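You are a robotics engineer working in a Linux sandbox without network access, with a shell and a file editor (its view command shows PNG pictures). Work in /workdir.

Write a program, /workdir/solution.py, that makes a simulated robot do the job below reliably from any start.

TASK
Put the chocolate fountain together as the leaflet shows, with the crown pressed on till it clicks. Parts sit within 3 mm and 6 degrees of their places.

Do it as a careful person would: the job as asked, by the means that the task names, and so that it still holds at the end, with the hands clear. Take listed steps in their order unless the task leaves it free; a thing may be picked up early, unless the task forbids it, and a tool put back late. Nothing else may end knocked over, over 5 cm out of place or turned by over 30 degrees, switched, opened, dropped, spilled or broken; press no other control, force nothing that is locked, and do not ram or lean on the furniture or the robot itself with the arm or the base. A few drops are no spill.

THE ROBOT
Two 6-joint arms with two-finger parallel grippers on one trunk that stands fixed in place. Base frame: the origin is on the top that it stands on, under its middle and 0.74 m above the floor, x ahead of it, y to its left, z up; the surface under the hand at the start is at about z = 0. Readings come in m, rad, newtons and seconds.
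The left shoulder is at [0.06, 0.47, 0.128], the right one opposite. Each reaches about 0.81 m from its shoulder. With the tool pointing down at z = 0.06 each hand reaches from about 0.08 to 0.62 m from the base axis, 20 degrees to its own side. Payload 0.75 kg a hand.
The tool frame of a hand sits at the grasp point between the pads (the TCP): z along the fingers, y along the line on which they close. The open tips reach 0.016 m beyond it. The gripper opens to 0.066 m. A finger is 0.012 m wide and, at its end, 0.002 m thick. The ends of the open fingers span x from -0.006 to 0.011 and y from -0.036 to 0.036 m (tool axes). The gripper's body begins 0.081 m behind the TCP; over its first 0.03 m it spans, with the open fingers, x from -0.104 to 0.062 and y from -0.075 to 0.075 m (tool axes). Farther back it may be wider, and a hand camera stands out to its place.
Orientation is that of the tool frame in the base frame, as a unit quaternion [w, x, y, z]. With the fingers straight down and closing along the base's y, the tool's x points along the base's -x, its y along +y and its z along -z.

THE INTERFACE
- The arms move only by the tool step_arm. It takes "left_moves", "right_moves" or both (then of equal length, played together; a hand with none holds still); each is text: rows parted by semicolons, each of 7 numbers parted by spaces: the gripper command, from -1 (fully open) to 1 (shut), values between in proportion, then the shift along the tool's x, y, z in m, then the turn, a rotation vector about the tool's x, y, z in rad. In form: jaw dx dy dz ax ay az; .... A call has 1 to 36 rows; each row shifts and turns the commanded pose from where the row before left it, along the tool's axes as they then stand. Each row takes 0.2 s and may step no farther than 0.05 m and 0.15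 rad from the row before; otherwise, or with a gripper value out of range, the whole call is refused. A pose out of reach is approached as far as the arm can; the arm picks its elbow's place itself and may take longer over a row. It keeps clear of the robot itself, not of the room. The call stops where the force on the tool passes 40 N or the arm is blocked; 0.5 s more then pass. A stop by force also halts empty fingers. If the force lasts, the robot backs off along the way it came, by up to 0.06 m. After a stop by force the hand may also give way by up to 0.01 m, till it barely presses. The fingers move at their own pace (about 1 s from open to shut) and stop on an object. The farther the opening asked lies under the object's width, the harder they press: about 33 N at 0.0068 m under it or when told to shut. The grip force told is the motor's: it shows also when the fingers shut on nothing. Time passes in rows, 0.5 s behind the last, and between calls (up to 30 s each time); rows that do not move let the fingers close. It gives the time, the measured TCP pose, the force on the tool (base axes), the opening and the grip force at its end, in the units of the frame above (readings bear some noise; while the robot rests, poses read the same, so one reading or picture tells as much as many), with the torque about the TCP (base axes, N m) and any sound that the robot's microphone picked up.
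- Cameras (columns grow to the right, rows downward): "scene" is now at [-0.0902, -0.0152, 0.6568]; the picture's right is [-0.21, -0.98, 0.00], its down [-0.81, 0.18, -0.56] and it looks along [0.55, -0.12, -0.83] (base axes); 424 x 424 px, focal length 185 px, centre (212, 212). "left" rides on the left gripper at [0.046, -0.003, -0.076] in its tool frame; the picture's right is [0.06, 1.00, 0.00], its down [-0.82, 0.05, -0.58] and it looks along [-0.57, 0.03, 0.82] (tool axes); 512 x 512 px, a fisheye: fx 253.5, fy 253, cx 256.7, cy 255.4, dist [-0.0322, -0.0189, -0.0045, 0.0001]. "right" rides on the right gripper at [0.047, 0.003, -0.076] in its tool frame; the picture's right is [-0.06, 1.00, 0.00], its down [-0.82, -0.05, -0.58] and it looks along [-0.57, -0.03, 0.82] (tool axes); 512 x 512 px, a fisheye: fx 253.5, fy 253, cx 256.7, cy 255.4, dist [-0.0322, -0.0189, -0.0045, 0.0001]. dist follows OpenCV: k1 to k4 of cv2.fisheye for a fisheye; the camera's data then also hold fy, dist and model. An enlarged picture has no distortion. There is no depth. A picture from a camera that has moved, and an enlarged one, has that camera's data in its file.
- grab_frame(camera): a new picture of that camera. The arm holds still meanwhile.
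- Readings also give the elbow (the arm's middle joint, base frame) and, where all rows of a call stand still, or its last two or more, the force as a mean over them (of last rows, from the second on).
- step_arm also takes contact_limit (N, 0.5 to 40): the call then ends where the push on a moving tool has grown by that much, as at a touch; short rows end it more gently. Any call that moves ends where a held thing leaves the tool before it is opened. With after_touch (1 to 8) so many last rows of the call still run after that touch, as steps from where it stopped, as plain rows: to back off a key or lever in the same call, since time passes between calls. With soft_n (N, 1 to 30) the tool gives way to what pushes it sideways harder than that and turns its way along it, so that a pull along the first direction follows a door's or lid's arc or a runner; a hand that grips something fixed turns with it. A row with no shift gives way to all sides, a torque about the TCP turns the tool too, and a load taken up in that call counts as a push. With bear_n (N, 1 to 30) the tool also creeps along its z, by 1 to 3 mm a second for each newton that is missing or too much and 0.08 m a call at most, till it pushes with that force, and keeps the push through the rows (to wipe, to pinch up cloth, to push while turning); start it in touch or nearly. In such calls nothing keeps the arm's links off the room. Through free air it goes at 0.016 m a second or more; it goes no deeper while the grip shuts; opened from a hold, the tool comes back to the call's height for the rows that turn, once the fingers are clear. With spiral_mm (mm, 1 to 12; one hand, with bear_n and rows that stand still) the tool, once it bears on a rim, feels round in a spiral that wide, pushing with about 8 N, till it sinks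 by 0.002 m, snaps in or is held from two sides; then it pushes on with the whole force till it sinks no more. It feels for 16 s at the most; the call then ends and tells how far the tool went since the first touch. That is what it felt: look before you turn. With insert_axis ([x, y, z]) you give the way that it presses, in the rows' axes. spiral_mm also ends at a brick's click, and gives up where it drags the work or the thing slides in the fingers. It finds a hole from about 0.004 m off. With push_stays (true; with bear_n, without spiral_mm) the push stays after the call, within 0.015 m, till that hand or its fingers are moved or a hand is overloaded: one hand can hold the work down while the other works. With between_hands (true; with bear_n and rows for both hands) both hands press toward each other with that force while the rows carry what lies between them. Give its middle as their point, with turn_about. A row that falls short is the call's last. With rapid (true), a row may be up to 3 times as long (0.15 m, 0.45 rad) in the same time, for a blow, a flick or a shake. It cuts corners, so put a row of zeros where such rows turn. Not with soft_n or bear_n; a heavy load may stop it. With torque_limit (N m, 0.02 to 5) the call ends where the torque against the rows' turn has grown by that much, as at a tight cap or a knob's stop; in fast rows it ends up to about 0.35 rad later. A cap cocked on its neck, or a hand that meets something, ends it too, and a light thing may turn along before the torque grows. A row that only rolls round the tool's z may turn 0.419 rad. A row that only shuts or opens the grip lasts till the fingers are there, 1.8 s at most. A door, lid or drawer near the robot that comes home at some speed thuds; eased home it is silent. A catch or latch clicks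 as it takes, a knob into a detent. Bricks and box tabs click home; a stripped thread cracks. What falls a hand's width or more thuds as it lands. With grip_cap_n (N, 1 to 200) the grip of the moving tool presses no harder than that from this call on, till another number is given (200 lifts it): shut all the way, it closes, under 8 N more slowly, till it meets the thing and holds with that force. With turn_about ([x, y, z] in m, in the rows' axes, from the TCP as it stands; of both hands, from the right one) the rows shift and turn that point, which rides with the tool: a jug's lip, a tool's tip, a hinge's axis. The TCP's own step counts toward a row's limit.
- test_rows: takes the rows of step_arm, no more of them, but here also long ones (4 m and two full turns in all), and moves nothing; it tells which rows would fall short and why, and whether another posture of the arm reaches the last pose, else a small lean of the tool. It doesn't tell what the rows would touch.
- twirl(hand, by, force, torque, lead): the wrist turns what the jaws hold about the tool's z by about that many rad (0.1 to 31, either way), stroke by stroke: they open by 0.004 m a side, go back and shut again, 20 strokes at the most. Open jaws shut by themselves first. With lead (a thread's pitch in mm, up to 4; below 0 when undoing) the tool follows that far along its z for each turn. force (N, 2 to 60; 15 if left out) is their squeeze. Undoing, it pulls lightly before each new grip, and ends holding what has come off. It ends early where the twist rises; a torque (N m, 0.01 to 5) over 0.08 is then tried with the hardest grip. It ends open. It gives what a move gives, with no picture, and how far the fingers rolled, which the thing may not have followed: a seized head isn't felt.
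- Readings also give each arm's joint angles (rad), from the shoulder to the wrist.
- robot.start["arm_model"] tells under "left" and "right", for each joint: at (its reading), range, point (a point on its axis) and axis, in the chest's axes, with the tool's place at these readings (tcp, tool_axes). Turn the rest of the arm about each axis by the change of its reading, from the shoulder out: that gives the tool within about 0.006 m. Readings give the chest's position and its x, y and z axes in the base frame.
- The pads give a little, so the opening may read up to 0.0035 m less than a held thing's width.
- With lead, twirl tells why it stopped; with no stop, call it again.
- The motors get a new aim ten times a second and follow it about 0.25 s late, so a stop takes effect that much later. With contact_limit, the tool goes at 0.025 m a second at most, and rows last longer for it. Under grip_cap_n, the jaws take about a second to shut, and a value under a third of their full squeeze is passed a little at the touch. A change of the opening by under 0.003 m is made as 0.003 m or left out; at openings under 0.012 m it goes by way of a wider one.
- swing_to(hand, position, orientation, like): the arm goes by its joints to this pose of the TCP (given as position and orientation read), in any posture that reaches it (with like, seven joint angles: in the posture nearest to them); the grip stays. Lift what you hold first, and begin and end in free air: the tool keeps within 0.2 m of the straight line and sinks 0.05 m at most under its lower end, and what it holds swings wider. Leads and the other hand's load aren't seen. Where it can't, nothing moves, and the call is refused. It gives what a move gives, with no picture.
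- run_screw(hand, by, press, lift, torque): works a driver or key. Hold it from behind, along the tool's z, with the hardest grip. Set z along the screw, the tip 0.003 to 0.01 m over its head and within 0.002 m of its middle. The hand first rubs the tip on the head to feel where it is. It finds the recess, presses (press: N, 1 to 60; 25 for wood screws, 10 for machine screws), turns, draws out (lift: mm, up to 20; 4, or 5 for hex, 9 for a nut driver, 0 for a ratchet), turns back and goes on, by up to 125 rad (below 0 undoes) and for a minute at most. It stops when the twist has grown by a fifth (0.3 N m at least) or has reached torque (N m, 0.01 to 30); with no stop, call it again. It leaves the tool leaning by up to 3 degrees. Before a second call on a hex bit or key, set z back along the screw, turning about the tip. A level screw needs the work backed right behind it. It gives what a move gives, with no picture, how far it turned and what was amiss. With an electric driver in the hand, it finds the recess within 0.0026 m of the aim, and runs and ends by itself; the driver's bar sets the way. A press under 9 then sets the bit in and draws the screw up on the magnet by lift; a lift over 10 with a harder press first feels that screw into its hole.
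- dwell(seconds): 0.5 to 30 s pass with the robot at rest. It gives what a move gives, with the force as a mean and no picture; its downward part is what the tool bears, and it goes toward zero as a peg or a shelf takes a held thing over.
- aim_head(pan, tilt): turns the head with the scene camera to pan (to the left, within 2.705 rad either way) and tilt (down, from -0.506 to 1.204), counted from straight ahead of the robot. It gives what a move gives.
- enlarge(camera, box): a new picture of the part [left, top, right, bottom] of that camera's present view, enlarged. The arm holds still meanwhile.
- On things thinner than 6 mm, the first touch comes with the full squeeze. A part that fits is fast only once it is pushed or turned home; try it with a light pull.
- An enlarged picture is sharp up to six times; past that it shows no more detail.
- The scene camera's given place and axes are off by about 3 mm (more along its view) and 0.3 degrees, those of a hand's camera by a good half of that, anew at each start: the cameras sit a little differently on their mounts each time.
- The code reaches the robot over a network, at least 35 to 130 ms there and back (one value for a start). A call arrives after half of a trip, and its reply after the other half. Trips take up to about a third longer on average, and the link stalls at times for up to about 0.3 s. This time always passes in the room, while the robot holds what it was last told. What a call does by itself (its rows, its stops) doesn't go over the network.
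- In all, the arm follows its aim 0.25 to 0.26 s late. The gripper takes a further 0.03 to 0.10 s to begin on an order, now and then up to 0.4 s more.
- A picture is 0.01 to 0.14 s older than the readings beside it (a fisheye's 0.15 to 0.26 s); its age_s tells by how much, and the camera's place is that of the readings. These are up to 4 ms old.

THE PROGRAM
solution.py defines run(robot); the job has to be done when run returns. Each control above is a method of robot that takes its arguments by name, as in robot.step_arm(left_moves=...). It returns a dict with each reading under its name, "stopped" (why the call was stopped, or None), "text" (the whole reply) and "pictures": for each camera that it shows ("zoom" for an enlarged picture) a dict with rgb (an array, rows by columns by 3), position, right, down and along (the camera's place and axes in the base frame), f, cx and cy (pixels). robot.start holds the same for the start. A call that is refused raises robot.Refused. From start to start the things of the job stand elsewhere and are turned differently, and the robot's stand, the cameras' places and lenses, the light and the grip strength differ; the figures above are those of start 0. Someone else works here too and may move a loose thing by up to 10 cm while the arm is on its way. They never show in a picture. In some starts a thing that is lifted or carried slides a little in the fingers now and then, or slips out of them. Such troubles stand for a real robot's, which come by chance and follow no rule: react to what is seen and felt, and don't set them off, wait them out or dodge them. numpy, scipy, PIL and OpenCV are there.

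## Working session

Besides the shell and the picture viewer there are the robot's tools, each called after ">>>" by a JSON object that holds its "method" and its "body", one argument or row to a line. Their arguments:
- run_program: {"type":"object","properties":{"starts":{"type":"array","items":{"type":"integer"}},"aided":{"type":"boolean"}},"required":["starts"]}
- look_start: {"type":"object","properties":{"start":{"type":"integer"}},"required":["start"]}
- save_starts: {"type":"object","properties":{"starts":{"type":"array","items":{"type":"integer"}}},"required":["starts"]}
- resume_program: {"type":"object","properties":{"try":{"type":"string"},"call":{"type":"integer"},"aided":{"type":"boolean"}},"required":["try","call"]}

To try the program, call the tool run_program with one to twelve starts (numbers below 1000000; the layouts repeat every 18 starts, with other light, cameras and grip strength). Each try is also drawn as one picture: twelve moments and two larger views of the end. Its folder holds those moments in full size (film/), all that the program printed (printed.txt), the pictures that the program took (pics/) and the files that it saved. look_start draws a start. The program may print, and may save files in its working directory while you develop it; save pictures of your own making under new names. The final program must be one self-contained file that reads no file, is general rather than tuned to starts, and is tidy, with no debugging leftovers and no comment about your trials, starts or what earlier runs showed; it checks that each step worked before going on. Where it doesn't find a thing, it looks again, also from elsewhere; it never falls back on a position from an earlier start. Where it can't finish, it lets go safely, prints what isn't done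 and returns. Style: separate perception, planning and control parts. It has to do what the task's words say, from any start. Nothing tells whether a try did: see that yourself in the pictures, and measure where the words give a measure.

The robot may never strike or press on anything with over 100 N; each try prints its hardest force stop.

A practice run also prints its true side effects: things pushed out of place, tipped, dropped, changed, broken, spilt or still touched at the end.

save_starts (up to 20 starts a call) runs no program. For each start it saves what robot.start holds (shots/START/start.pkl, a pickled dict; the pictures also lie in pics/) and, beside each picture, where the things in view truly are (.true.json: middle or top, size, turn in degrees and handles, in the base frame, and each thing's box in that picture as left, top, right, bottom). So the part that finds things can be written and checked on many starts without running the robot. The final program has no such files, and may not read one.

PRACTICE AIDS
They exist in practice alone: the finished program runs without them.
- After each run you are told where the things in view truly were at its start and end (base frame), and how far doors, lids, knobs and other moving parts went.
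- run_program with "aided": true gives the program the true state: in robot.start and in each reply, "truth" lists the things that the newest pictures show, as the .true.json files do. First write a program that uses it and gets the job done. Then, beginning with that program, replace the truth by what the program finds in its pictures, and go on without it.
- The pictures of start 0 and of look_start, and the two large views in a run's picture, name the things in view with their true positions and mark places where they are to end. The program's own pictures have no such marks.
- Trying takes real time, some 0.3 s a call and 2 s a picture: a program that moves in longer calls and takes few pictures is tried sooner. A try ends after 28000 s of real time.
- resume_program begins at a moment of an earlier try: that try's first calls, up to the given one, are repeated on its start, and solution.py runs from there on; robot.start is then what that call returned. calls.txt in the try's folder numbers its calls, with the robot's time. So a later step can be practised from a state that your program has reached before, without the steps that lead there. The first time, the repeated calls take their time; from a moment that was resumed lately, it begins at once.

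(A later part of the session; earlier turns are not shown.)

```bash
cd /workdir; cat src/c_picture.py src/d_match.py src/e_arm.py src/f_parts.py
```

```text
# ======================================================================================
# Perception: pictures and their edges
# ======================================================================================

class Picture:
    """A camera picture with its lens, its stated pose and its edge maps."""

    DIRECTIONS = 8

    def __init__(self, data):
        self.rgb = np.asarray(data["rgb"])
        self.size = np.array(self.rgb.shape[1::-1])
        axes = np.column_stack([data["right"], data["down"], data["along"]])
        self.stated = pose(data["position"], Rotation.from_matrix(axes).as_matrix())
        self.focal = np.array([data["f"], data.get("fy", data["f"])], float)
        self.centre = np.array([data["cx"], data["cy"]], float) - 0.5
        self.dist = np.asarray(data["dist"]) if data.get("model") == "fisheye" else None
        self._gradient, self._maps = None, {}

    def project(self, points):
        """Pixels of points that are given in the camera's frame."""
        xy, z = points[..., :2], points[..., 2:]
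        if self.dist is None:
            return self.centre + self.focal * xy / np.maximum(z, 1e-3)
        r = np.linalg.norm(xy, axis=-1, keepdims=True) + 1e-12
        angle = np.arctan2(r, z)
        inner = np.minimum(angle, 1.25)
        bent = angle * (1 + sum(k * inner ** (2 * i + 2) for i, k in enumerate(self.dist)))
        return self.centre + self.focal * xy * bent / r

    def slopes(self, points):
        """Change of the pixels with the points: N x 2 x 3."""
        return np.stack([(self.project(points + d) - self.project(points - d)) / 2e-5
                         for d in np.eye(3) * 1e-5], -1)

    def inside(self, pixels, border=4):
        ok = ((pixels > border) & (pixels < self.size - 1 - border)).all(-1)
        if self.dist is not None:
            ok &= np.linalg.norm((pixels - self.centre) / self.focal, axis=-1) < 0.98
        return ok

    def gradient(self):
        """Slopes of brightness and of two colour differences, in units of the grain."""
        if self._gradient is None:
            r, g, b = np.moveaxis(self.rgb.astype(np.float32), -1, 0)
            layers = []
            for layer, blur, weight in ((0.3 * r + 0.5 * g + 0.2 * b, 0.8, 1.0),
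                                        (r - g, 1.2, 0.4), (b - (r + g) / 2, 1.2, 0.4)):
                layer = cv2.GaussianBlur(layer, (0, 0), blur)
                slope = np.dstack([cv2.Scharr(layer, cv2.CV_32F, 1, 0),
                                   cv2.Scharr(layer, cv2.CV_32F, 0, 1)]) / 32
                layers.append(slope * weight / max(1.48 * np.median(np.abs(slope)), 0.3))
            self._gradient = [layer.astype(np.float32) for layer in layers]
        return self._gradient

    def slope_across(self, pixels, normals, offsets):
        """Edge strength on lines across the given edge points: N x len(offsets)."""
        gradient, total = self.gradient(), 0
        tangents = np.c_[-normals[:, 1], normals[:, 0]]
        line = pixels[:, None] + offsets[None, :, None] * normals[:, None]
        for along in (-1.5, 0, 1.5):
            at = (line + along * tangents[:, None]).astype(np.float32)
            total = total + np.stack([cv2.remap(layer, at, None, cv2.INTER_LINEAR) for layer in gradient], -2)
        across = np.linalg.norm((total * normals[:, None, None]).sum(-1), axis=-1) / 3
        along = np.linalg.norm((total * tangents[:, None, None]).sum(-1), axis=-1) / 3
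        return across, along

    def nearness(self, reach):
        """For each edge direction, a map of how near an edge of that direction lies, less
        what is usual round about."""
        if reach not in self._maps:
            g = np.stack(self.gradient(), -2)
            xx, yy = (g[..., 0] ** 2).sum(-1), (g[..., 1] ** 2).sum(-1)
            xy = (g[..., 0] * g[..., 1]).sum(-1)
            xx, yy, xy = (cv2.GaussianBlur(m, (0, 0), 0.7) for m in (xx, yy, xy))
            angle = 0.5 * np.arctan2(2 * xy, xx - yy)
            size = np.sqrt(np.hypot(xx - yy, 2 * xy))
            v, u = np.indices(size.shape, dtype=np.float32)
            crest = np.ones(size.shape, bool)
            for side in (1, -1):
                crest &= size >= cv2.remap(size, u + side * np.cos(angle), v + side * np.sin(angle),
                                           cv2.INTER_LINEAR)
            strength = crest * np.clip((size - 1.5) / (size + 2), 0, 1)
            span = np.arange(-int(2 * reach), int(2 * reach) + 1)
            maps = []
            for k in range(self.DIRECTIONS):
                off = wrap(angle - k * np.pi / self.DIRECTIONS, np.pi)
                layer = (strength * np.exp(-0.5 * (off / (14 * DEG)) ** 2)).astype(np.float32)
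                fading = 0.5 * (span / reach) ** 2
                layer = np.log(layer + 1e-4)
                layer = ndimage.grey_dilation(layer, structure=-fading[None])
                layer = np.exp(ndimage.grey_dilation(layer, structure=-fading[:, None]))
                maps.append(layer - 0.7 * cv2.GaussianBlur(layer, (0, 0), 5 * reach))
            self._maps[reach] = np.array(maps)
        return self._maps[reach]

    def score(self, pixels, normals, reach):
        """Nearness of a like-directed edge for each edge point."""
        maps = self.nearness(reach)
        k = np.rint(np.arctan2(normals[..., 1], normals[..., 0]) * self.DIRECTIONS / np.pi)
        u, v = np.moveaxis(np.clip(np.rint(pixels), 0, self.size - 1).astype(int), -1, 0)
        return maps[k.astype(int) % self.DIRECTIONS, v, u] * self.inside(pixels, 1)


# ======================================================================================
# Perception: fitting a shape to the edges of a picture
# ======================================================================================

class Outline:
    """The edge points that a shape shows in a picture when it has the pose `M` there."""

    def __init__(self, picture, shape, M, hidden=None, gap=5.0, most=700, border=4):
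        self.picture, self.M = picture, M
        middle = apply(M, shape.middle)
        reach = np.linalg.norm(middle) if picture.dist is not None else max(middle[2], 0.05)
        self.scale = picture.focal[0] / max(reach, 0.05)
        self.grain = max(1.0, 0.15 * MM * self.scale)
        points, tangents, curves = shape.edges(inv(M)[:3, 3], max(gap / self.scale, 0.4 * MM))
        seen = apply(M, points)
        keep = picture.inside(picture.project(seen), border) & (seen[:, 2] > 0.01)
        self.whole = int(keep.sum())
        if hidden is not None and keep.any():
            keep[keep] = ~hidden(seen[keep])
        keep = np.flatnonzero(keep)
        self.share = len(keep) / max(self.whole, 1)
        self.gap = gap * max(len(keep) / most, 1)
        if len(keep) > most:
            keep = keep[np.linspace(0, len(keep) - 1, most).astype(int)]
        self.points, self.tangents, self.curves = points[keep], tangents[keep], curves[keep]
        self.move(M)
        self.crowded = self.find_crowded()

    def __len__(self):
        return len(self.points)

    def move(self, M):
        self.M = M
        seen = apply(M, self.points)
        self.pixels = self.picture.project(seen)
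        slopes = self.picture.slopes(seen) @ M[:3, :3]
        run = np.einsum("nij,nj->ni", slopes, self.tangents)
        self.normals = unit(np.c_[run[:, 1], -run[:, 0]])
        self.flow = np.concatenate([slopes, np.cross(self.points[:, None], slopes)], -1)
        self.across = np.einsum("ni,nij->nj", self.normals, self.flow)
        self.fineness = np.linalg.norm(self.across[:, :3], axis=1)

    def find_crowded(self):
        """Points with another edge so close beside them that the two blur into one."""
        d = self.pixels[None] - self.pixels[:, None]
        across = np.abs(np.einsum("ijk,ik->ij", d, self.normals))
        beside = (across < 3.5) & (across > 0.3) & ((d ** 2).sum(-1) < 12 + (0.6 * self.gap) ** 2)
        alike = np.abs(self.normals @ self.normals.T) > 0.85
        return (beside & alike & (self.curves[None] != self.curves[:, None])).any(1)

    def scores(self, twists, reach):
        """How well the outline meets edges under each of many changes of pose."""
        result = []
        for part in np.array_split(twists, 1 + len(twists) // 1500):
            R = self.M[:3, :3] @ Rotation.from_rotvec(part[:, 3:]).as_matrix()
            seen = self.points @ R.transpose(0, 2, 1) + apply(self.M, part[:, :3])[:, None]
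            result.append(self.picture.score(self.picture.project(seen), self.normals, reach).mean(1))
        return np.concatenate(result)

    def snap(self, width):
        """Distance across each point to the likeliest edge, and how much that edge counts."""
        half = np.ceil(2.5 * width + 1)
        offsets = np.arange(-half, half + 0.25, 0.5)
        across, along = self.picture.slope_across(self.pixels, self.normals, offsets)
        left, middle, right = across[:, :-2], across[:, 1:-1], across[:, 2:]
        crest = (middle > left) & (middle >= right) & (middle > 1.6 * along[:, 1:-1])
        at = offsets[1:-1] + 0.25 * (left - right) / np.minimum(left - 2 * middle + right, -1e-6) * crest
        strength = crest * np.clip((middle - 1.5) / (middle + 2), 0, 1)
        worth = strength * np.exp(-0.5 * (at / width) ** 2)
        best = (np.arange(len(at)), worth.argmax(1))
        return at[best], worth[best]

    def evidence(self, width):
        """Normal equations of the edges' distances. Errors along one curve are not independent,
        so a curve's weight levels off with its length."""
        off, worth = self.snap(width * self.grain)
        per_curve = np.bincount(self.curves, worth)[self.curves] * self.gap
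        weight = worth * self.gap / (20 + per_curve / 10)
        weight /= 0.5 ** 2 + (0.1 * MM * self.fineness) ** 2 + 1.5 ** 2 * self.crowded
        return self.across.T @ (self.across * weight[:, None]), self.across.T @ (weight * off)


class Match:
    """The outcome of a fit: the pose in the camera's frame, what the edges alone say about it
    (`information`, `pull`) and the share of the outline that lies on edges (`support`)."""

    def __init__(self, outline, twist, width):
        self.M, self.twist, self.outline = outline.M, twist, outline
        self.information, self.pull = outline.evidence(width)
        self.support = float(np.mean(outline.snap(outline.grain)[1]))
        self.length = len(outline) * outline.gap


def refine(picture, shape, M0, prior, twist, hidden, widths):
    """Robust Gauss-Newton fit of the outline to the nearest edges."""
    for width in widths:
        outline = Outline(picture, shape, nudge(M0, twist), hidden)
        if len(outline) < 12:
            return None
        for _ in range(3):
            information, pull = outline.evidence(width)
            outline.move(nudge(outline.M, np.linalg.solve(information + prior, pull - prior @ twist)))
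            twist = twist_between(M0, outline.M)
    return Match(outline, twist, width)


def search(outline, spread, keep=4):
    """Coarse-to-fine search, within the prior `spread`, for the poses that meet most edges."""
    root = np.linalg.cholesky(spread)
    _, sizes, axes = np.linalg.svd(outline.flow.reshape(-1, 6) @ root, full_matrices=False)
    sizes = sizes / np.sqrt(len(outline))
    to_twist = axes @ root.T
    reach = 2.0
    while reach < 16 and (reach < sizes[2] / 1.5 or sizes[0] * sizes[1] > 90 * reach ** 2):
        reach *= 2

    def rate(z):
        return outline.scores(z @ to_twist, reach) - 0.004 * (z ** 2).sum(1)

    def leaders(z, value, count):
        chosen = []
        for i in np.argsort(-value)[:40 * count]:
            if all(np.linalg.norm((z[i] - z[k]) * sizes) > 1.5 * reach for k in chosen):
                chosen.append(i)
                if len(chosen) == count:
                    break
        return z[chosen], value[chosen]

    grid = [np.arange(-int(3.5 * s / reach), int(3.5 * s / reach) + 1) * reach / s for s in sizes[:2]]
    z = np.array([(a, b, 0, 0, 0, 0) for a in grid[0] for b in grid[1] if a * a + b * b < 12.5], float)
    z, value = leaders(z, rate(z), 12)
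    random = np.random.default_rng(0)
    while True:
        value = rate(z)
        for stride in (1.2, 0.8, 0.5):
            steps = random.normal(size=(len(z), 60, 6)) * np.minimum(stride * reach / sizes, 0.8)
            trials = z[:, None] + steps
            rated = rate(trials.reshape(-1, 6)).reshape(len(z), -1)
            better = rated.max(1) > value
            z[better] = trials[np.arange(len(z)), rated.argmax(1)][better]
            value = np.maximum(value, rated.max(1))
        z, value = leaders(z, value, max(keep, len(z) * 2 // 3))
        if reach <= 2:
            return z[:keep] @ to_twist
        reach /= 2


def match(picture, shape, M, spread, hidden=None):
    """Finds the shape near the pose M, whose covariance is `spread`."""
    spread = spread + np.diag([1e-10] * 3 + [1e-8] * 3)
    outline = Outline(picture, shape, M, hidden, most=220, border=-20)
    if len(outline) < 12:
        return None
    prior = np.linalg.inv(spread)
    fits = [refine(picture, shape, M, prior, twist, hidden, (2.0, 1.2))
            for twist in search(outline, spread)]
    fits = [f for f in fits if f is not None]
    if not fits:
        return None
    longest = max(f.length for f in fits)
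    best = max(fits, key=lambda f: f.support * np.sqrt(f.length / longest)
               - 0.004 * f.twist @ prior @ f.twist)
    best = refine(picture, shape, M, prior, best.twist, hidden, (1.0, 0.8))
    if best is not None:
        best.surprise = float(np.sqrt(best.twist @ prior @ best.twist))
    return best


# ======================================================================================
# The arm's kinematics
# ======================================================================================

def tool_axes(bearing, tilt, roll=0.0):
    """The tool pointing down, then raised by `tilt` towards `bearing`."""
    return about_z(bearing) @ about_y(np.pi - tilt) @ about_z(roll)


class Kinematics:
    """Joints: waist, shoulder, elbow, forearm roll, wrist pitch, wrist roll; the left arm's
    rolls are mirrored so that both arms share the same formulas."""

    USED = [0, 1, 3, 4, 5, 6]
    UPPER, FORE, HAND, KINK = np.hypot(0.3, 0.06), 0.3, 0.2, np.arctan2(0.06, 0.3)

    def __init__(self, hand, start):
        model = start["arm_model"][hand]
        self.shoulder = np.array(model["point"][1]) + start["chest position"]
        side = np.sign(model["axis"][0][2])
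        self.signs = np.array([side, 1, 1, side, 1, side])
        self.low, self.high = np.array(model["range"])[self.USED].T

    def joints(self, reading):
        return np.array(reading)[self.USED] * self.signs

    def frames(self, q):
        """Elbow, wrist and tool pose."""
        waist = about_z(q[0])
        elbow = self.shoulder + self.UPPER * (waist @ about_y(q[1] + self.KINK))[:, 2]
        forearm = waist @ about_y(q[1] + q[2])
        wrist = elbow + self.FORE * forearm[:, 2]
        R = forearm @ about_z(q[3]) @ about_y(q[4]) @ about_z(q[5])
        return elbow, wrist, pose(wrist + self.HAND * R[:, 2], R)

    def tool(self, q):
        return self.frames(q)[2]

    def links(self, q):
        """Poses of the upper arm and of the forearm."""
        waist = about_z(q[0])
        return (pose(self.shoulder, waist @ about_y(q[1])),
                pose(self.frames(q)[0], waist @ about_y(q[1] + q[2])))

    def jacobian(self, q, point=None):
        """Shift of a point on the tool, and the tool's turn, per turn of each joint."""
        elbow, wrist, T = self.frames(q)
        forearm = about_z(q[0]) @ about_y(q[1] + q[2])
        axes = np.array([UP, forearm[:, 1], forearm[:, 1], forearm[:, 2],
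                         (forearm @ about_z(q[3]))[:, 1], T[:3, 2]])
        pivots = np.array([self.shoulder, self.shoulder, elbow, wrist, wrist, wrist])
        return np.r_[np.cross(axes, (T[:3, 3] if point is None else point) - pivots).T, axes.T]

    def solve(self, T):
        """Joints that reach T with the elbow up and the wrist pitched forward, or None."""
        w = T[:3, 3] - self.HAND * T[:3, 2] - self.shoulder
        reach = np.linalg.norm(w)
        if not 0.1 < reach < self.UPPER + self.FORE:
            return None
        inner = np.arccos((self.UPPER ** 2 + reach ** 2 - self.FORE ** 2) / (2 * self.UPPER * reach))
        outer = np.arccos((self.FORE ** 2 + reach ** 2 - self.UPPER ** 2) / (2 * self.FORE * reach))
        waist, slope = np.arctan2(w[1], w[0]), np.arccos(w[2] / reach)
        shoulder = slope - inner - self.KINK
        R = (about_z(waist) @ about_y(slope + outer)).T @ T[:3, :3]
        roll = np.arctan2(R[1, 2], R[0, 2])
        R = about_z(roll).T @ R
        return np.array([waist, shoulder, slope + outer - shoulder, roll,
                         np.arctan2(R[0, 2], R[2, 2]), np.arctan2(R[1, 0], R[1, 1])])

    def slack(self, q):
        """The least angle left before a joint's end."""
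        return -1.0 if q is None else float(np.minimum(q - self.low, self.high - q).min())

    def bearing(self, point):
        return np.arctan2(*(point - self.shoulder)[1::-1])


# ======================================================================================
# What the parts and the robot look like (mm)
# ======================================================================================

def tier(rim, knee, collar, bore):
    return Lathe([(rim - 2, 0), (rim, 0), (rim - 3.6, 10), (knee, 18.6), (collar, 22), (collar, 34.5),
                  (collar - 0.5, 35), (bore, 35), (bore, 21), (knee, 16), (rim - 5.5, 9)], faint=[6])


SHAFT = Hull.box((-3.8, 3.8), (-3.8, 3.8), (83, 99.3))
SHAPES = {
    "leaflet": Hull([(x, y, z) for x, z in ((-95.5, 2), (56, 264), (96, 0)) for y in (-210.3, 210.3)],
                    outlined=4),
    "base": Group.of(
        Lathe([(0, 0), (79.3, 0), (83.7, 6.6), (78.7, 35), (69, 56), (62, 66), (60, 66), (60, 70),
               (14.87, 70), (14.87, 80), (11.94, 83), (0, 83)], faint=[1]),
        SHAFT),
    "basin": Lathe([(15.1, 0), (58, 0), (81, 15), (90.3, 33.5), (92, 34.9), (92, 35), (88, 35), (78, 15),
                    (55, 2), (18.25, 2), (18.25, 15.1), (15.1, 15.1)], faint=[0, 3, 4]),
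    "block": Hull.box((-44.6, 44.6), (-44.6, 44.6), (0, 13.6)),
    "auger": Group.of(
        Lathe([(0, 0), (10.48, 0), (10.48, 18), (6, 22), (6, 149.3), (5, 150.3), (3.05, 150.3),
               (3.05, 165), (1.5, 168), (0, 168)], faint=[5, 7]),
        Screw(inner=6, outer=12.87, start=23.8, pitch=20.81, turns=5, thickness=1.13)),
    "tower": Lathe([(20.4, 0), (26.4, 0), (26.4, 49.3), (25.7, 50), (23.4, 50), (23.4, 85.3), (22.7, 86),
                    (20.4, 86), (20.4, 121.3), (19.7, 122), (17.4, 122), (17.4, 165.3), (16.7, 166),
                    (13.8, 166), (13.8, 25), (20.4, 15)], faint=[3, 6, 9, 12]),
    "large tier": tier(70, 47, 26.5, 23.9),
    "middle tier": tier(56, 38.5, 23.5, 20.9),
    "small tier": tier(43, 30.5, 20.5, 17.9),
    "crown": Lathe([(17.5, 0), (20.4, 0), (20.4, 11), (28, 21.9), (28, 22), (27, 22), (19.15, 10.2),
                    (13.8, 10.2), (13.8, 7.4), (17.5, 7.4)], faint=[3, 5]),
    "guide": Lathe([(4.95, 0), (12.6, 0), (13.63, 1), (13.63, 7.75), (17, 7.75), (17, 10.35), (8.92, 10.35),
                    (8.92, 33.1), (8.05, 34), (3.23, 34), (3.23, 3)]),
}
CLOUDS = {name: shape.surface(6 * MM if name != "leaflet" else 15 * MM) for name, shape in SHAPES.items()}
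ENVELOPES = {name: shape if isinstance(shape, Hull) else Hull.around(CLOUDS[name])
             for name, shape in SHAPES.items()}

FINGER = [(x, y, z) for z, xs, ys in ((16, (-5.5, 5.5), (0, 2)), (-38, (-20, 31), (3, 23)),
                                      (-56, (-25, 35), (3, 25)), (-78, (-21, 26), (3, 25)))
          for x in xs for y in ys]
FINGERS = {side: Hull([(x, side * y, z) for x, y, z in FINGER]) for side in (1, -1)}
HAND_BODY = [
    Hull.box((-22, 25), (-76, 76), (-106, -77)),
    Hull.box((-36, 28), (-32, 32), (-232, -90)),
    Hull([(x, y, z) for x, z in ((-104, -94), (-118, -119), (-75, -139), (-30, -132), (-30, -104))
          for y in (-26, 26)]),
]
HAND_CAMERA = Hull.box((25, 62), (-11, 11), (-93, -70))
UPPER_ARM = Hull([(x, y, z) for x, z in ((-40, -30), (40, -30), (-35, 335), (95, 335), (95, 270))
                  for y in (-50, 50)])
FOREARM = Hull.box((-35, 35), (-42, 42), (-35, 325))
PEDESTAL = [Hull.column(105, -128, -106), Hull.column(78, -106, 35)]
MAST = Hull([(x + dx, y, z) for x, z, r in ((0, 0, 45), (-150, 600, 22)) for dx in (-r, r) for y in (-r, r)])
WIDE_OPEN = 0.066


def gripper(T, gap):
    """The convex pieces of a gripper at the tool pose T, each with its pose."""
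    fingers = [(FINGERS[side], T @ pose((0, side * gap / 2, 0))) for side in (1, -1)]
    return fingers + [(hull, T) for hull in HAND_BODY + [HAND_CAMERA]]
```

```bash
cd /workdir; cat src/g_belief.py src/h_eyes.py
```

```text
# ======================================================================================
# Perception: what is believed about where everything is
# ======================================================================================

class Frame:
    """A pose in a parent frame; its error is a twist along its own axes."""

    def __init__(self, parent, T):
        self.parent, self.T = parent, T

    def sensitivity(self):
        return np.eye(6)

    def correct(self, error):
        self.T = nudge(self.T, error)


class Linkage:
    """The tool's pose by the joints' readings; its error lies in the readings' offsets."""

    def __init__(self, parent, kinematics, q):
        self.parent, self.kinematics, self.q, self.offsets = parent, kinematics, q, np.zeros(6)

    @property
    def T(self):
        return self.kinematics.tool(self.q + self.offsets)

    def sensitivity(self):
        J, back = self.kinematics.jacobian(self.q + self.offsets), self.T[:3, :3].T
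        return np.r_[back @ J[:3], back @ J[3:]]

    def correct(self, error):
        self.offsets = self.offsets + error


class Belief:
    """A tree of frames and the joint covariance of their errors (a Kalman filter).
    The name None stands for the table."""

    def __init__(self):
        self.frames, self.slots, self.P = {}, {}, np.zeros((0, 0))

    def put(self, name, frame, spread):
        """Sets a frame anew, forgetting all that was known of it."""
        if name not in self.slots:
            self.slots[name] = slice(len(self.P), len(self.P) + 6)
            self.P = np.pad(self.P, (0, 6))
        slot = self.slots[name]
        self.frames[name] = frame
        self.P[slot, :] = self.P[:, slot] = 0
        self.P[slot, slot] = spread

    def loosen(self, name, spread):
        self.P[self.slots[name], self.slots[name]] += spread

    def fade(self, name, kept, spread):
        """Lets a small correction wear off towards nothing, with the covariance `spread`."""
        frame, slot = self.frames[name], self.slots[name]
        frame.T = nudge(pose(), kept * twist_between(pose(), frame.T))
        self.P[slot, :] *= kept
        self.P[:, slot] *= kept
        self.loosen(name, (1 - kept ** 2) * spread)

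    def pose(self, name, within=None):
        if within is not None:
            return inv(self.pose(within)) @ self.pose(name)
        if name is None:
            return pose()
        return self.pose(self.frames[name].parent) @ self.frames[name].T

    def sensitivity(self, name, within=None):
        """The twist of a pose, along its own axes, per error of each frame."""
        if within is not None:
            return self.sensitivity(name) - adjoint(self.pose(within, name)) @ self.sensitivity(within)
        if name is None:
            return np.zeros((6, len(self.P)))
        frame = self.frames[name]
        J = adjoint(inv(frame.T)) @ self.sensitivity(frame.parent)
        J[:, self.slots[name]] += frame.sensitivity()
        return J

    def spread(self, name, within=None):
        J = self.sensitivity(name, within)
        return J @ self.P @ J.T

    def attach(self, name, parent):
        """From now on the frame moves with another parent."""
        change = np.eye(len(self.P))
        change[self.slots[name]] = self.sensitivity(name, parent)
        self.frames[name] = Frame(parent, self.pose(name, parent))
        self.P = change @ self.P @ change.T

    def turn(self, name, turn):
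        """Renames a frame's axes, as for a round thing that is found to be turned otherwise."""
        change = np.eye(len(self.P))
        change[self.slots[name], self.slots[name]] = adjoint(inv(turn))
        self.frames[name].T = self.frames[name].T @ turn
        self.P = change @ self.P @ change.T

    def absorb(self, name, within, M, information, pull=np.zeros(6)):
        """Takes in a measurement of one frame within another, given as normal equations at M."""
        total = np.zeros(len(self.P))
        for _ in range(3):
            J = self.sensitivity(name, within)
            gain = self.P @ J.T @ np.linalg.inv(np.eye(6) + information @ J @ self.P @ J.T)
            miss = twist_between(self.pose(name, within), M) + J @ total
            step = gain @ (information @ miss + pull) - total
            total += step
            for key, frame in self.frames.items():
                frame.correct(step[self.slots[key]])
        self.P = self.P - gain @ information @ J @ self.P
        self.P = (self.P + self.P.T) / 2


class World:
    """The robot and the things round it, as far as they are known."""

    FLEX = scatter(2.0, 0.35)

    def __init__(self, start):
        self.belief = Belief()
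        self.kinematics = {hand: Kinematics(hand, start) for hand in HANDS}
        self.lenses = {camera: Picture(data) for camera, data in start["pictures"].items()}
        self.things, self.gaps, self.mounts = [], {}, {}
        self.belief.put("head", Frame(None, self.lenses["scene"].stated), np.zeros((6, 6)))
        self.belief.put("scene", Frame("head", pose()), scatter(np.array([3, 3, 4.5]), 0.3))
        for hand, kinematics in self.kinematics.items():
            T = read_pose(start, hand)
            self.mounts[hand] = inv(T) @ self.lenses[hand].stated
            self.belief.put(hand + " stand", Frame(None, pose()), scatter(4.5, 0.5))
            self.belief.put(hand + " joints", Linkage(hand + " stand", kinematics, kinematics.solve(T)),
                            np.diag((np.array([1, 1, 1, 2.7, 2.7, 2.7]) * DEG) ** 2))
            self.belief.put(hand + " tool", Frame(hand + " joints", pose()), self.FLEX)
            self.belief.put(hand, Frame(hand + " tool", self.mounts[hand]), scatter(2.0, 0.2))
        self.read(start)

    def read(self, reply):
        for hand in HANDS:
            if hand + "_position" in reply:
                self.gaps[hand] = reply[hand + "_finger_gap"]
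                self.read_tool(hand, read_pose(reply, hand))

    def read_tool(self, hand, T):
        linkage = self.belief.frames[hand + " joints"]
        q = linkage.kinematics.solve(T)
        if q is not None:
            moved = max(np.linalg.norm(wrap(q - linkage.q)) - 0.003, 0)
            self.belief.fade(hand + " tool", np.exp(-moved / 2), self.FLEX)
            linkage.q = q

    def joints(self, hand):
        return self.belief.frames[hand + " joints"].q

    def tool(self, hand, q=None):
        """The tool's true pose, now or at the joint readings q."""
        frames = self.belief.frames
        q = (self.joints(hand) if q is None else q) + frames[hand + " joints"].offsets
        return frames[hand + " stand"].T @ self.kinematics[hand].tool(q) @ frames[hand + " tool"].T

    def solve(self, hand, T):
        """The joint readings at which the tool truly has the pose T, or None."""
        frames = self.belief.frames
        q = self.kinematics[hand].solve(inv(frames[hand + " stand"].T) @ T @ inv(frames[hand + " tool"].T))
        return None if q is None else q - frames[hand + " joints"].offsets

    def pose(self, name, within=None):
        return self.belief.pose(name, within)

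    def place(self, name, T, spread, parent=None):
        self.belief.put(name, Frame(parent, T), spread)
        if name not in self.things:
            self.things.append(name)

    def slide(self, name, mm, degrees, T=None):
        """The covariance of a slide and a turn of a thing on the table."""
        T = self.pose(name) if T is None else T
        if isinstance(SHAPES[name], Lathe) and abs(T[2, 2]) > 0.99:
            degrees = 0
        axes = adjoint(pose(R=T[:3, :3].T))
        return axes @ scatter(np.array([mm, mm, 0]), np.array([0, 0, degrees])) @ axes.T

    @staticmethod
    def wobble(name, mm, degrees, height=0.0):
        """The covariance of a shift of a thing and of a turn about the point at that height (mm)."""
        about = adjoint(pose(UP * height * MM))
        spin = 0 if isinstance(SHAPES[name], Lathe) else 0.3 * degrees
        return about @ scatter(mm, np.array([degrees, degrees, spin])) @ about.T

    def forget(self, name):
        if name in self.things:
            self.things.remove(name)

    def parent(self, name):
        return self.belief.frames[name].parent

    def load(self, hand):
        """The name of what the hand holds, or None."""
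        return next((name for name in self.things if self.parent(name) == hand + " tool"), None)

    def arm(self, hand, q=None, gap=None):
        """The convex pieces of an arm's moving links, each with its pose."""
        q = self.joints(hand) if q is None else q
        links = zip((UPPER_ARM, FOREARM), self.kinematics[hand].links(q))
        return gripper(self.tool(hand, q), self.gaps[hand] if gap is None else gap) + list(links)

    def fixtures(self, hands=HANDS):
        return [(MAST, pose())] + [(hull, pose(self.kinematics[hand].shoulder))
                                   for hand in hands for hull in PEDESTAL]

    def hidden(self, camera, name):
        """A test for points of a thing, given in the camera's frame: is something else before them?"""
        C = self.pose(camera)
        hulls = self.fixtures() + [piece for hand in HANDS for piece in self.arm(hand)
                                   if not (piece[0] is HAND_CAMERA and hand == camera)]
        hulls = [(hull, inv(T) @ C) for hull, T in hulls]
        shapes = [(SHAPES[other], self.pose(camera, other)) for other in self.things if other != name]

        def test(points):
            lifted, result = points - 1.5 * MM * unit(points), np.zeros(len(points), bool)
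            for hull, B in hulls:
                result |= hull.hides(B[:3, 3], apply(B, lifted), margin=1.5 * MM)
            for shape, B in shapes:
                result |= shape.hides(B[:3, 3], apply(B, lifted))
            return result
        return test


def read_pose(reply, hand):
    w, x, y, z = reply[hand + "_orientation"]
    return pose(reply[hand + "_position"], Rotation.from_quat([x, y, z, w]).as_matrix())


# ======================================================================================
# Perception: taking pictures, measuring things in them, and finding things
# ======================================================================================

def cylinder(T, radius, low, high):
    """Points round the z axis of T that frame a view; sizes in mm."""
    return apply(T, MM * np.array([(radius * np.cos(a), radius * np.sin(a), z)
                                   for a in np.arange(8) * np.pi / 4 for z in (low, high)]))


class Eyes:
    """Takes enlarged pictures and tells the belief what they show."""

    LEAST_SUPPORT, FAIR_SUPPORT, GOOD_SUPPORT = 0.3, 0.42, 0.55

    def __init__(self, link):
        self.link, self.world, self.belief = link, link.world, link.world.belief

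    def aim_head(self, pan, tilt):
        self.link.call("aim_head", pan=pan, tilt=tilt)
        self.world.lenses["scene"] = Picture(self.link.call("grab_frame", camera="scene")["pictures"]["scene"])
        self.belief.frames["head"].T = self.world.lenses["scene"].stated

    def enlarge(self, camera, box):
        reply = self.link.call("enlarge", camera=camera, box=[int(v) for v in box])
        data = reply["pictures"]["zoom"]
        if camera in HANDS:
            self.world.read_tool(camera, Picture(data).stated @ inv(self.world.mounts[camera]))
        return data

    def view(self, camera, points, doubt=0.0):
        """An enlarged picture that frames these points, or None if they are out of view."""
        lens = self.world.lenses[camera]
        seen = apply(inv(self.world.pose(camera)), points)
        pixels = lens.project(seen)
        pixels = pixels[lens.inside(pixels, 0) & (seen[:, 2] > 0.02)]
        if len(pixels) < 0.3 * len(points):
            return None
        border = 3 + 2.5 * doubt * lens.focal[0] / np.linalg.norm(seen.mean(0))
        side = np.clip(np.ptp(pixels, axis=0).max() + 2 * border, lens.size[0] / 7, 0.62 * lens.size[0])
        corner = np.clip((pixels.min(0) + pixels.max(0) - side) / 2, 0, lens.size - side)
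        if lens.dist is not None:
            off = corner + side / 2 - lens.centre
            room = max(1.15 * lens.focal[0] - 0.707 * side, 0)
            corner -= off * max(1 - room / (np.linalg.norm(off) + 1e-9), 0)
        corner, side = np.rint(corner), np.floor(side)
        return Picture(self.enlarge(camera, np.r_[corner, corner + side]))

    def doubt(self, name, camera):
        """The standard deviation of a thing's place across the camera's line of sight."""
        at = adjoint(pose(-SHAPES[name].middle))[:3]
        eye = unit(self.world.pose(camera, name)[:3, 3] - SHAPES[name].middle)
        at = (np.eye(3) - np.outer(eye, eye)) @ at
        return np.sqrt(np.linalg.eigvalsh(at @ self.belief.spread(name, camera) @ at.T)[-1])

    def fit(self, picture, camera, name, leap=0):
        """The thing's outline in the picture, if need be after a leap with that covariance."""
        found = match(picture, SHAPES[name], self.world.pose(name, camera),
                      self.belief.spread(name, camera) + leap, self.world.hidden(camera, name))
        return found if found and found.length > 50 and found.surprise < 5 else None

    def believe(self, camera, name, found):
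        """Takes in a fit, allowing for the errors of the shape that do not average out."""
        middle = found.outline.points.mean(0)
        sight = middle - inv(found.M)[:3, 3]
        noise = scatter(0.05 + 0.25 / found.outline.scale / MM, 0.12)
        noise[:3, :3] += 0.003 ** 2 * np.outer(sight, sight)
        noise = adjoint(pose(middle)) @ noise @ adjoint(pose(middle)).T
        soften = np.linalg.inv(np.eye(6) + found.information @ noise)
        self.belief.absorb(name, camera, found.M, soften @ found.information, soften @ found.pull)

    def measure(self, picture, camera, name, leap=None):
        """Fits one thing. If it matches poorly, it may have made a leap with that covariance."""
        found = self.fit(picture, camera, name)
        support = found.support if found else 0
        if leap is not None and support < self.GOOD_SUPPORT:
            wider = self.fit(picture, camera, name, leap)
            if wider and wider.support > max(support + 0.08, self.FAIR_SUPPORT):
                self.belief.loosen(name, leap)
                found, support = wider, wider.support
        if support < self.LEAST_SUPPORT:
            return False
        self.believe(camera, name, found)
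        return True

    def look(self, camera, names, frame=None, leaps={}):
        """Measures the things in one picture, which frames the first of them unless other points
        are given. Returns the names of those that it shows."""
        if frame is None:
            frame = apply(self.world.pose(names[0]), CLOUDS[names[0]][::7])
        picture = self.view(camera, frame, max(self.doubt(name, camera) for name in names))
        if picture is None:
            return []
        sizes = {name: len(Outline(picture, SHAPES[name], self.world.pose(name, camera),
                                   self.world.hidden(camera, name))) for name in names}
        return [name for name in sorted(names, key=lambda name: -sizes[name])
                if sizes[name] >= 12 and self.measure(picture, camera, name, leaps.get(name))]

    def find_turn(self, camera, name, feature, period):
        """Finds how a thing that is round but for one feature is turned about its axis."""
        picture = self.view(camera, apply(self.world.pose(name), feature.surface(10 * MM)))
        if picture is None or not self.measure(picture, camera, name):
            return False
        M, hidden = self.world.pose(name, camera), self.world.hidden(camera, name)
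        turns = [pose(R=about_z(a)) for a in np.arange(0, period, 4 * DEG)]
        outlines = [Outline(picture, feature, M @ turn, hidden, gap=2) for turn in turns]
        scores = [outline.snap(outline.grain)[1].mean() if len(outline) else 0 for outline in outlines]
        self.belief.turn(name, turns[np.argmax(scores)])
        self.belief.loosen(name, scatter(0, np.array([0, 0, 4])))
        return True

    def panorama(self, points, tile=106):
        """The scene camera's view of these points, pieced together from enlarged pictures."""
        lens = self.world.lenses["scene"]
        pixels = np.clip(lens.project(apply(inv(self.world.pose("scene")), points)), 0, lens.size)
        counts = np.clip(np.ceil(np.ptp(pixels, axis=0) / tile), 1, lens.size // tile).astype(int)
        corner = (pixels.min(0) + pixels.max(0) - counts * tile) / 2
        corner = np.rint(np.clip(corner, 0, lens.size - counts * tile))
        tiles = [[self.enlarge("scene", np.tile(corner + tile * np.array([i, k]), 2) + (0, 0, tile, tile))
                  for i in range(counts[0])] for k in range(counts[1])]
        return Picture({**tiles[0][0], "rgb": np.vstack([np.hstack([t["rgb"] for t in row]) for row in tiles])})


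def standing(turns=(0,), height=0.0):
    return [pose((0, 0, height), about_z(a * DEG)) for a in turns]


class Finder:
    """Searches the table for things, by sweeping their outlines over a wide picture."""

    TABLE = np.array([[-0.12, -0.7], [0.74, 0.7]])
    CELL = 0.1
    RESTS = {"leaflet": standing(range(-24, 25, 3)), "block": standing(range(0, 90, 9))}

    def __init__(self, eyes):
        self.eyes, self.world = eyes, eyes.world

    def overview(self):
        (x0, y0), (x1, y1) = self.TABLE
        return self.eyes.panorama(np.array([(x, y, z) for x, z in ((x0 + 0.1, 0), (x1, 0), (x1, 0.25))
                                            for y in (y0, y1)]))

    def vacant(self, name, T):
        """Whether a thing could rest at T without passing through another."""
        points = apply(T, CLOUDS[name][::5])
        others = [(ENVELOPES[other], self.world.pose(other)) for other in self.world.things if other != name]
        return all(np.mean(hull.distance(apply(inv(B), points)) < -3 * MM) < 0.05
                   for hull, B in others + self.world.fixtures())

    def sweep(self, picture, camera, name, rests, region, keep=6):
        """The poses on the table at which the thing's outline meets most edges."""
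        C, hidden, found = inv(self.world.pose(camera)), self.world.hidden(camera, name), []
        cells = itertools.product(*(np.arange(a + self.CELL / 2, b + self.CELL / 2, self.CELL)
                                    for a, b in region.T))
        for (x, y), rest in itertools.product(cells, rests):
            T = shifted(rest, (x, y, 0))
            outline = Outline(picture, SHAPES[name], C @ T, gap=4, most=90, border=-60)
            if len(outline) < 12:
                continue
            reach = 2.0 if name != "leaflet" else 4.0
            steps = np.linspace(-0.5, 0.5, int(self.CELL * outline.scale / (1.3 * reach)) + 2) * self.CELL
            shifts = np.array(list(itertools.product(steps, steps, [0])))
            seen = apply(C @ T, outline.points) + (shifts @ C[:3, :3].T)[:, None]
            scores = picture.score(picture.project(seen), outline.normals, reach).mean(1)
            found.append((scores.max(), shifted(T, shifts[scores.argmax()])))
        chosen = []
        for _, T in sorted(found, key=lambda item: -item[0]):
            fresh = all(np.abs(twist_between(B, T) / margins(15, 15, 12, 12)).max() > 1 for B in chosen)
            if fresh and self.vacant(name, T) and hidden(apply(C @ T, CLOUDS[name][::11])).mean() < 0.7:
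                chosen.append(T)
                if len(chosen) == keep:
                    break
        return chosen

    def suppose(self, name, T, degrees=5.0):
        """Believes the thing to rest at T, give or take a slide and a turn on the table."""
        self.world.place(name, T, self.world.slide(name, 4, degrees, T) + scatter(0.3, np.array([0.15, 0.15, 0])))

    def best(self, picture, camera, name, candidates, degrees=5.0):
        """The candidates, fitted to the picture and ranked by how well it bears them out."""
        ranked = []
        for T in candidates:
            self.suppose(name, T, degrees)
            found = self.eyes.fit(picture, camera, name)
            if found:
                ranked.append((found.support * found.outline.share ** 0.2, T, found))
        self.world.forget(name)
        return sorted(ranked, key=lambda item: -item[0])

    def find(self, picture, camera, name, rests=None, region=None):
        """Puts the thing into the world if the picture shows it and a closer one confirms that."""
        candidates = self.sweep(picture, camera, name, rests or self.RESTS.get(name, standing()),
                                self.TABLE if region is None else region)
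        for score, T, found in self.best(picture, camera, name, candidates)[:2]:
            if score < self.eyes.FAIR_SUPPORT:
                break
            self.suppose(name, T)
            self.eyes.believe(camera, name, found)
            if self.eyes.look(camera, [name]):
                return True
        self.world.forget(name)
        return False

    def find_on_peg(self, camera):
        """Finds the auger on its drying peg, which keeps it square to the block."""
        if "block" not in self.world.things:
            return False
        seats = standing((0, 90, 180, 270), 14 * MM)
        candidates = [self.world.pose("block") @ seat for seat in seats]
        picture = self.eyes.view(camera, apply(candidates[0], CLOUDS["auger"]), 3 * MM)
        for score, T, _ in (self.best(picture, camera, "auger", candidates, 2)[:1] if picture else []):
            if score > self.eyes.LEAST_SUPPORT:
                self.world.place("auger", inv(self.world.pose("block")) @ T, scatter(0.4, 1.0), "block")
                return self.eyes.measure(picture, camera, "auger")
        return False
```

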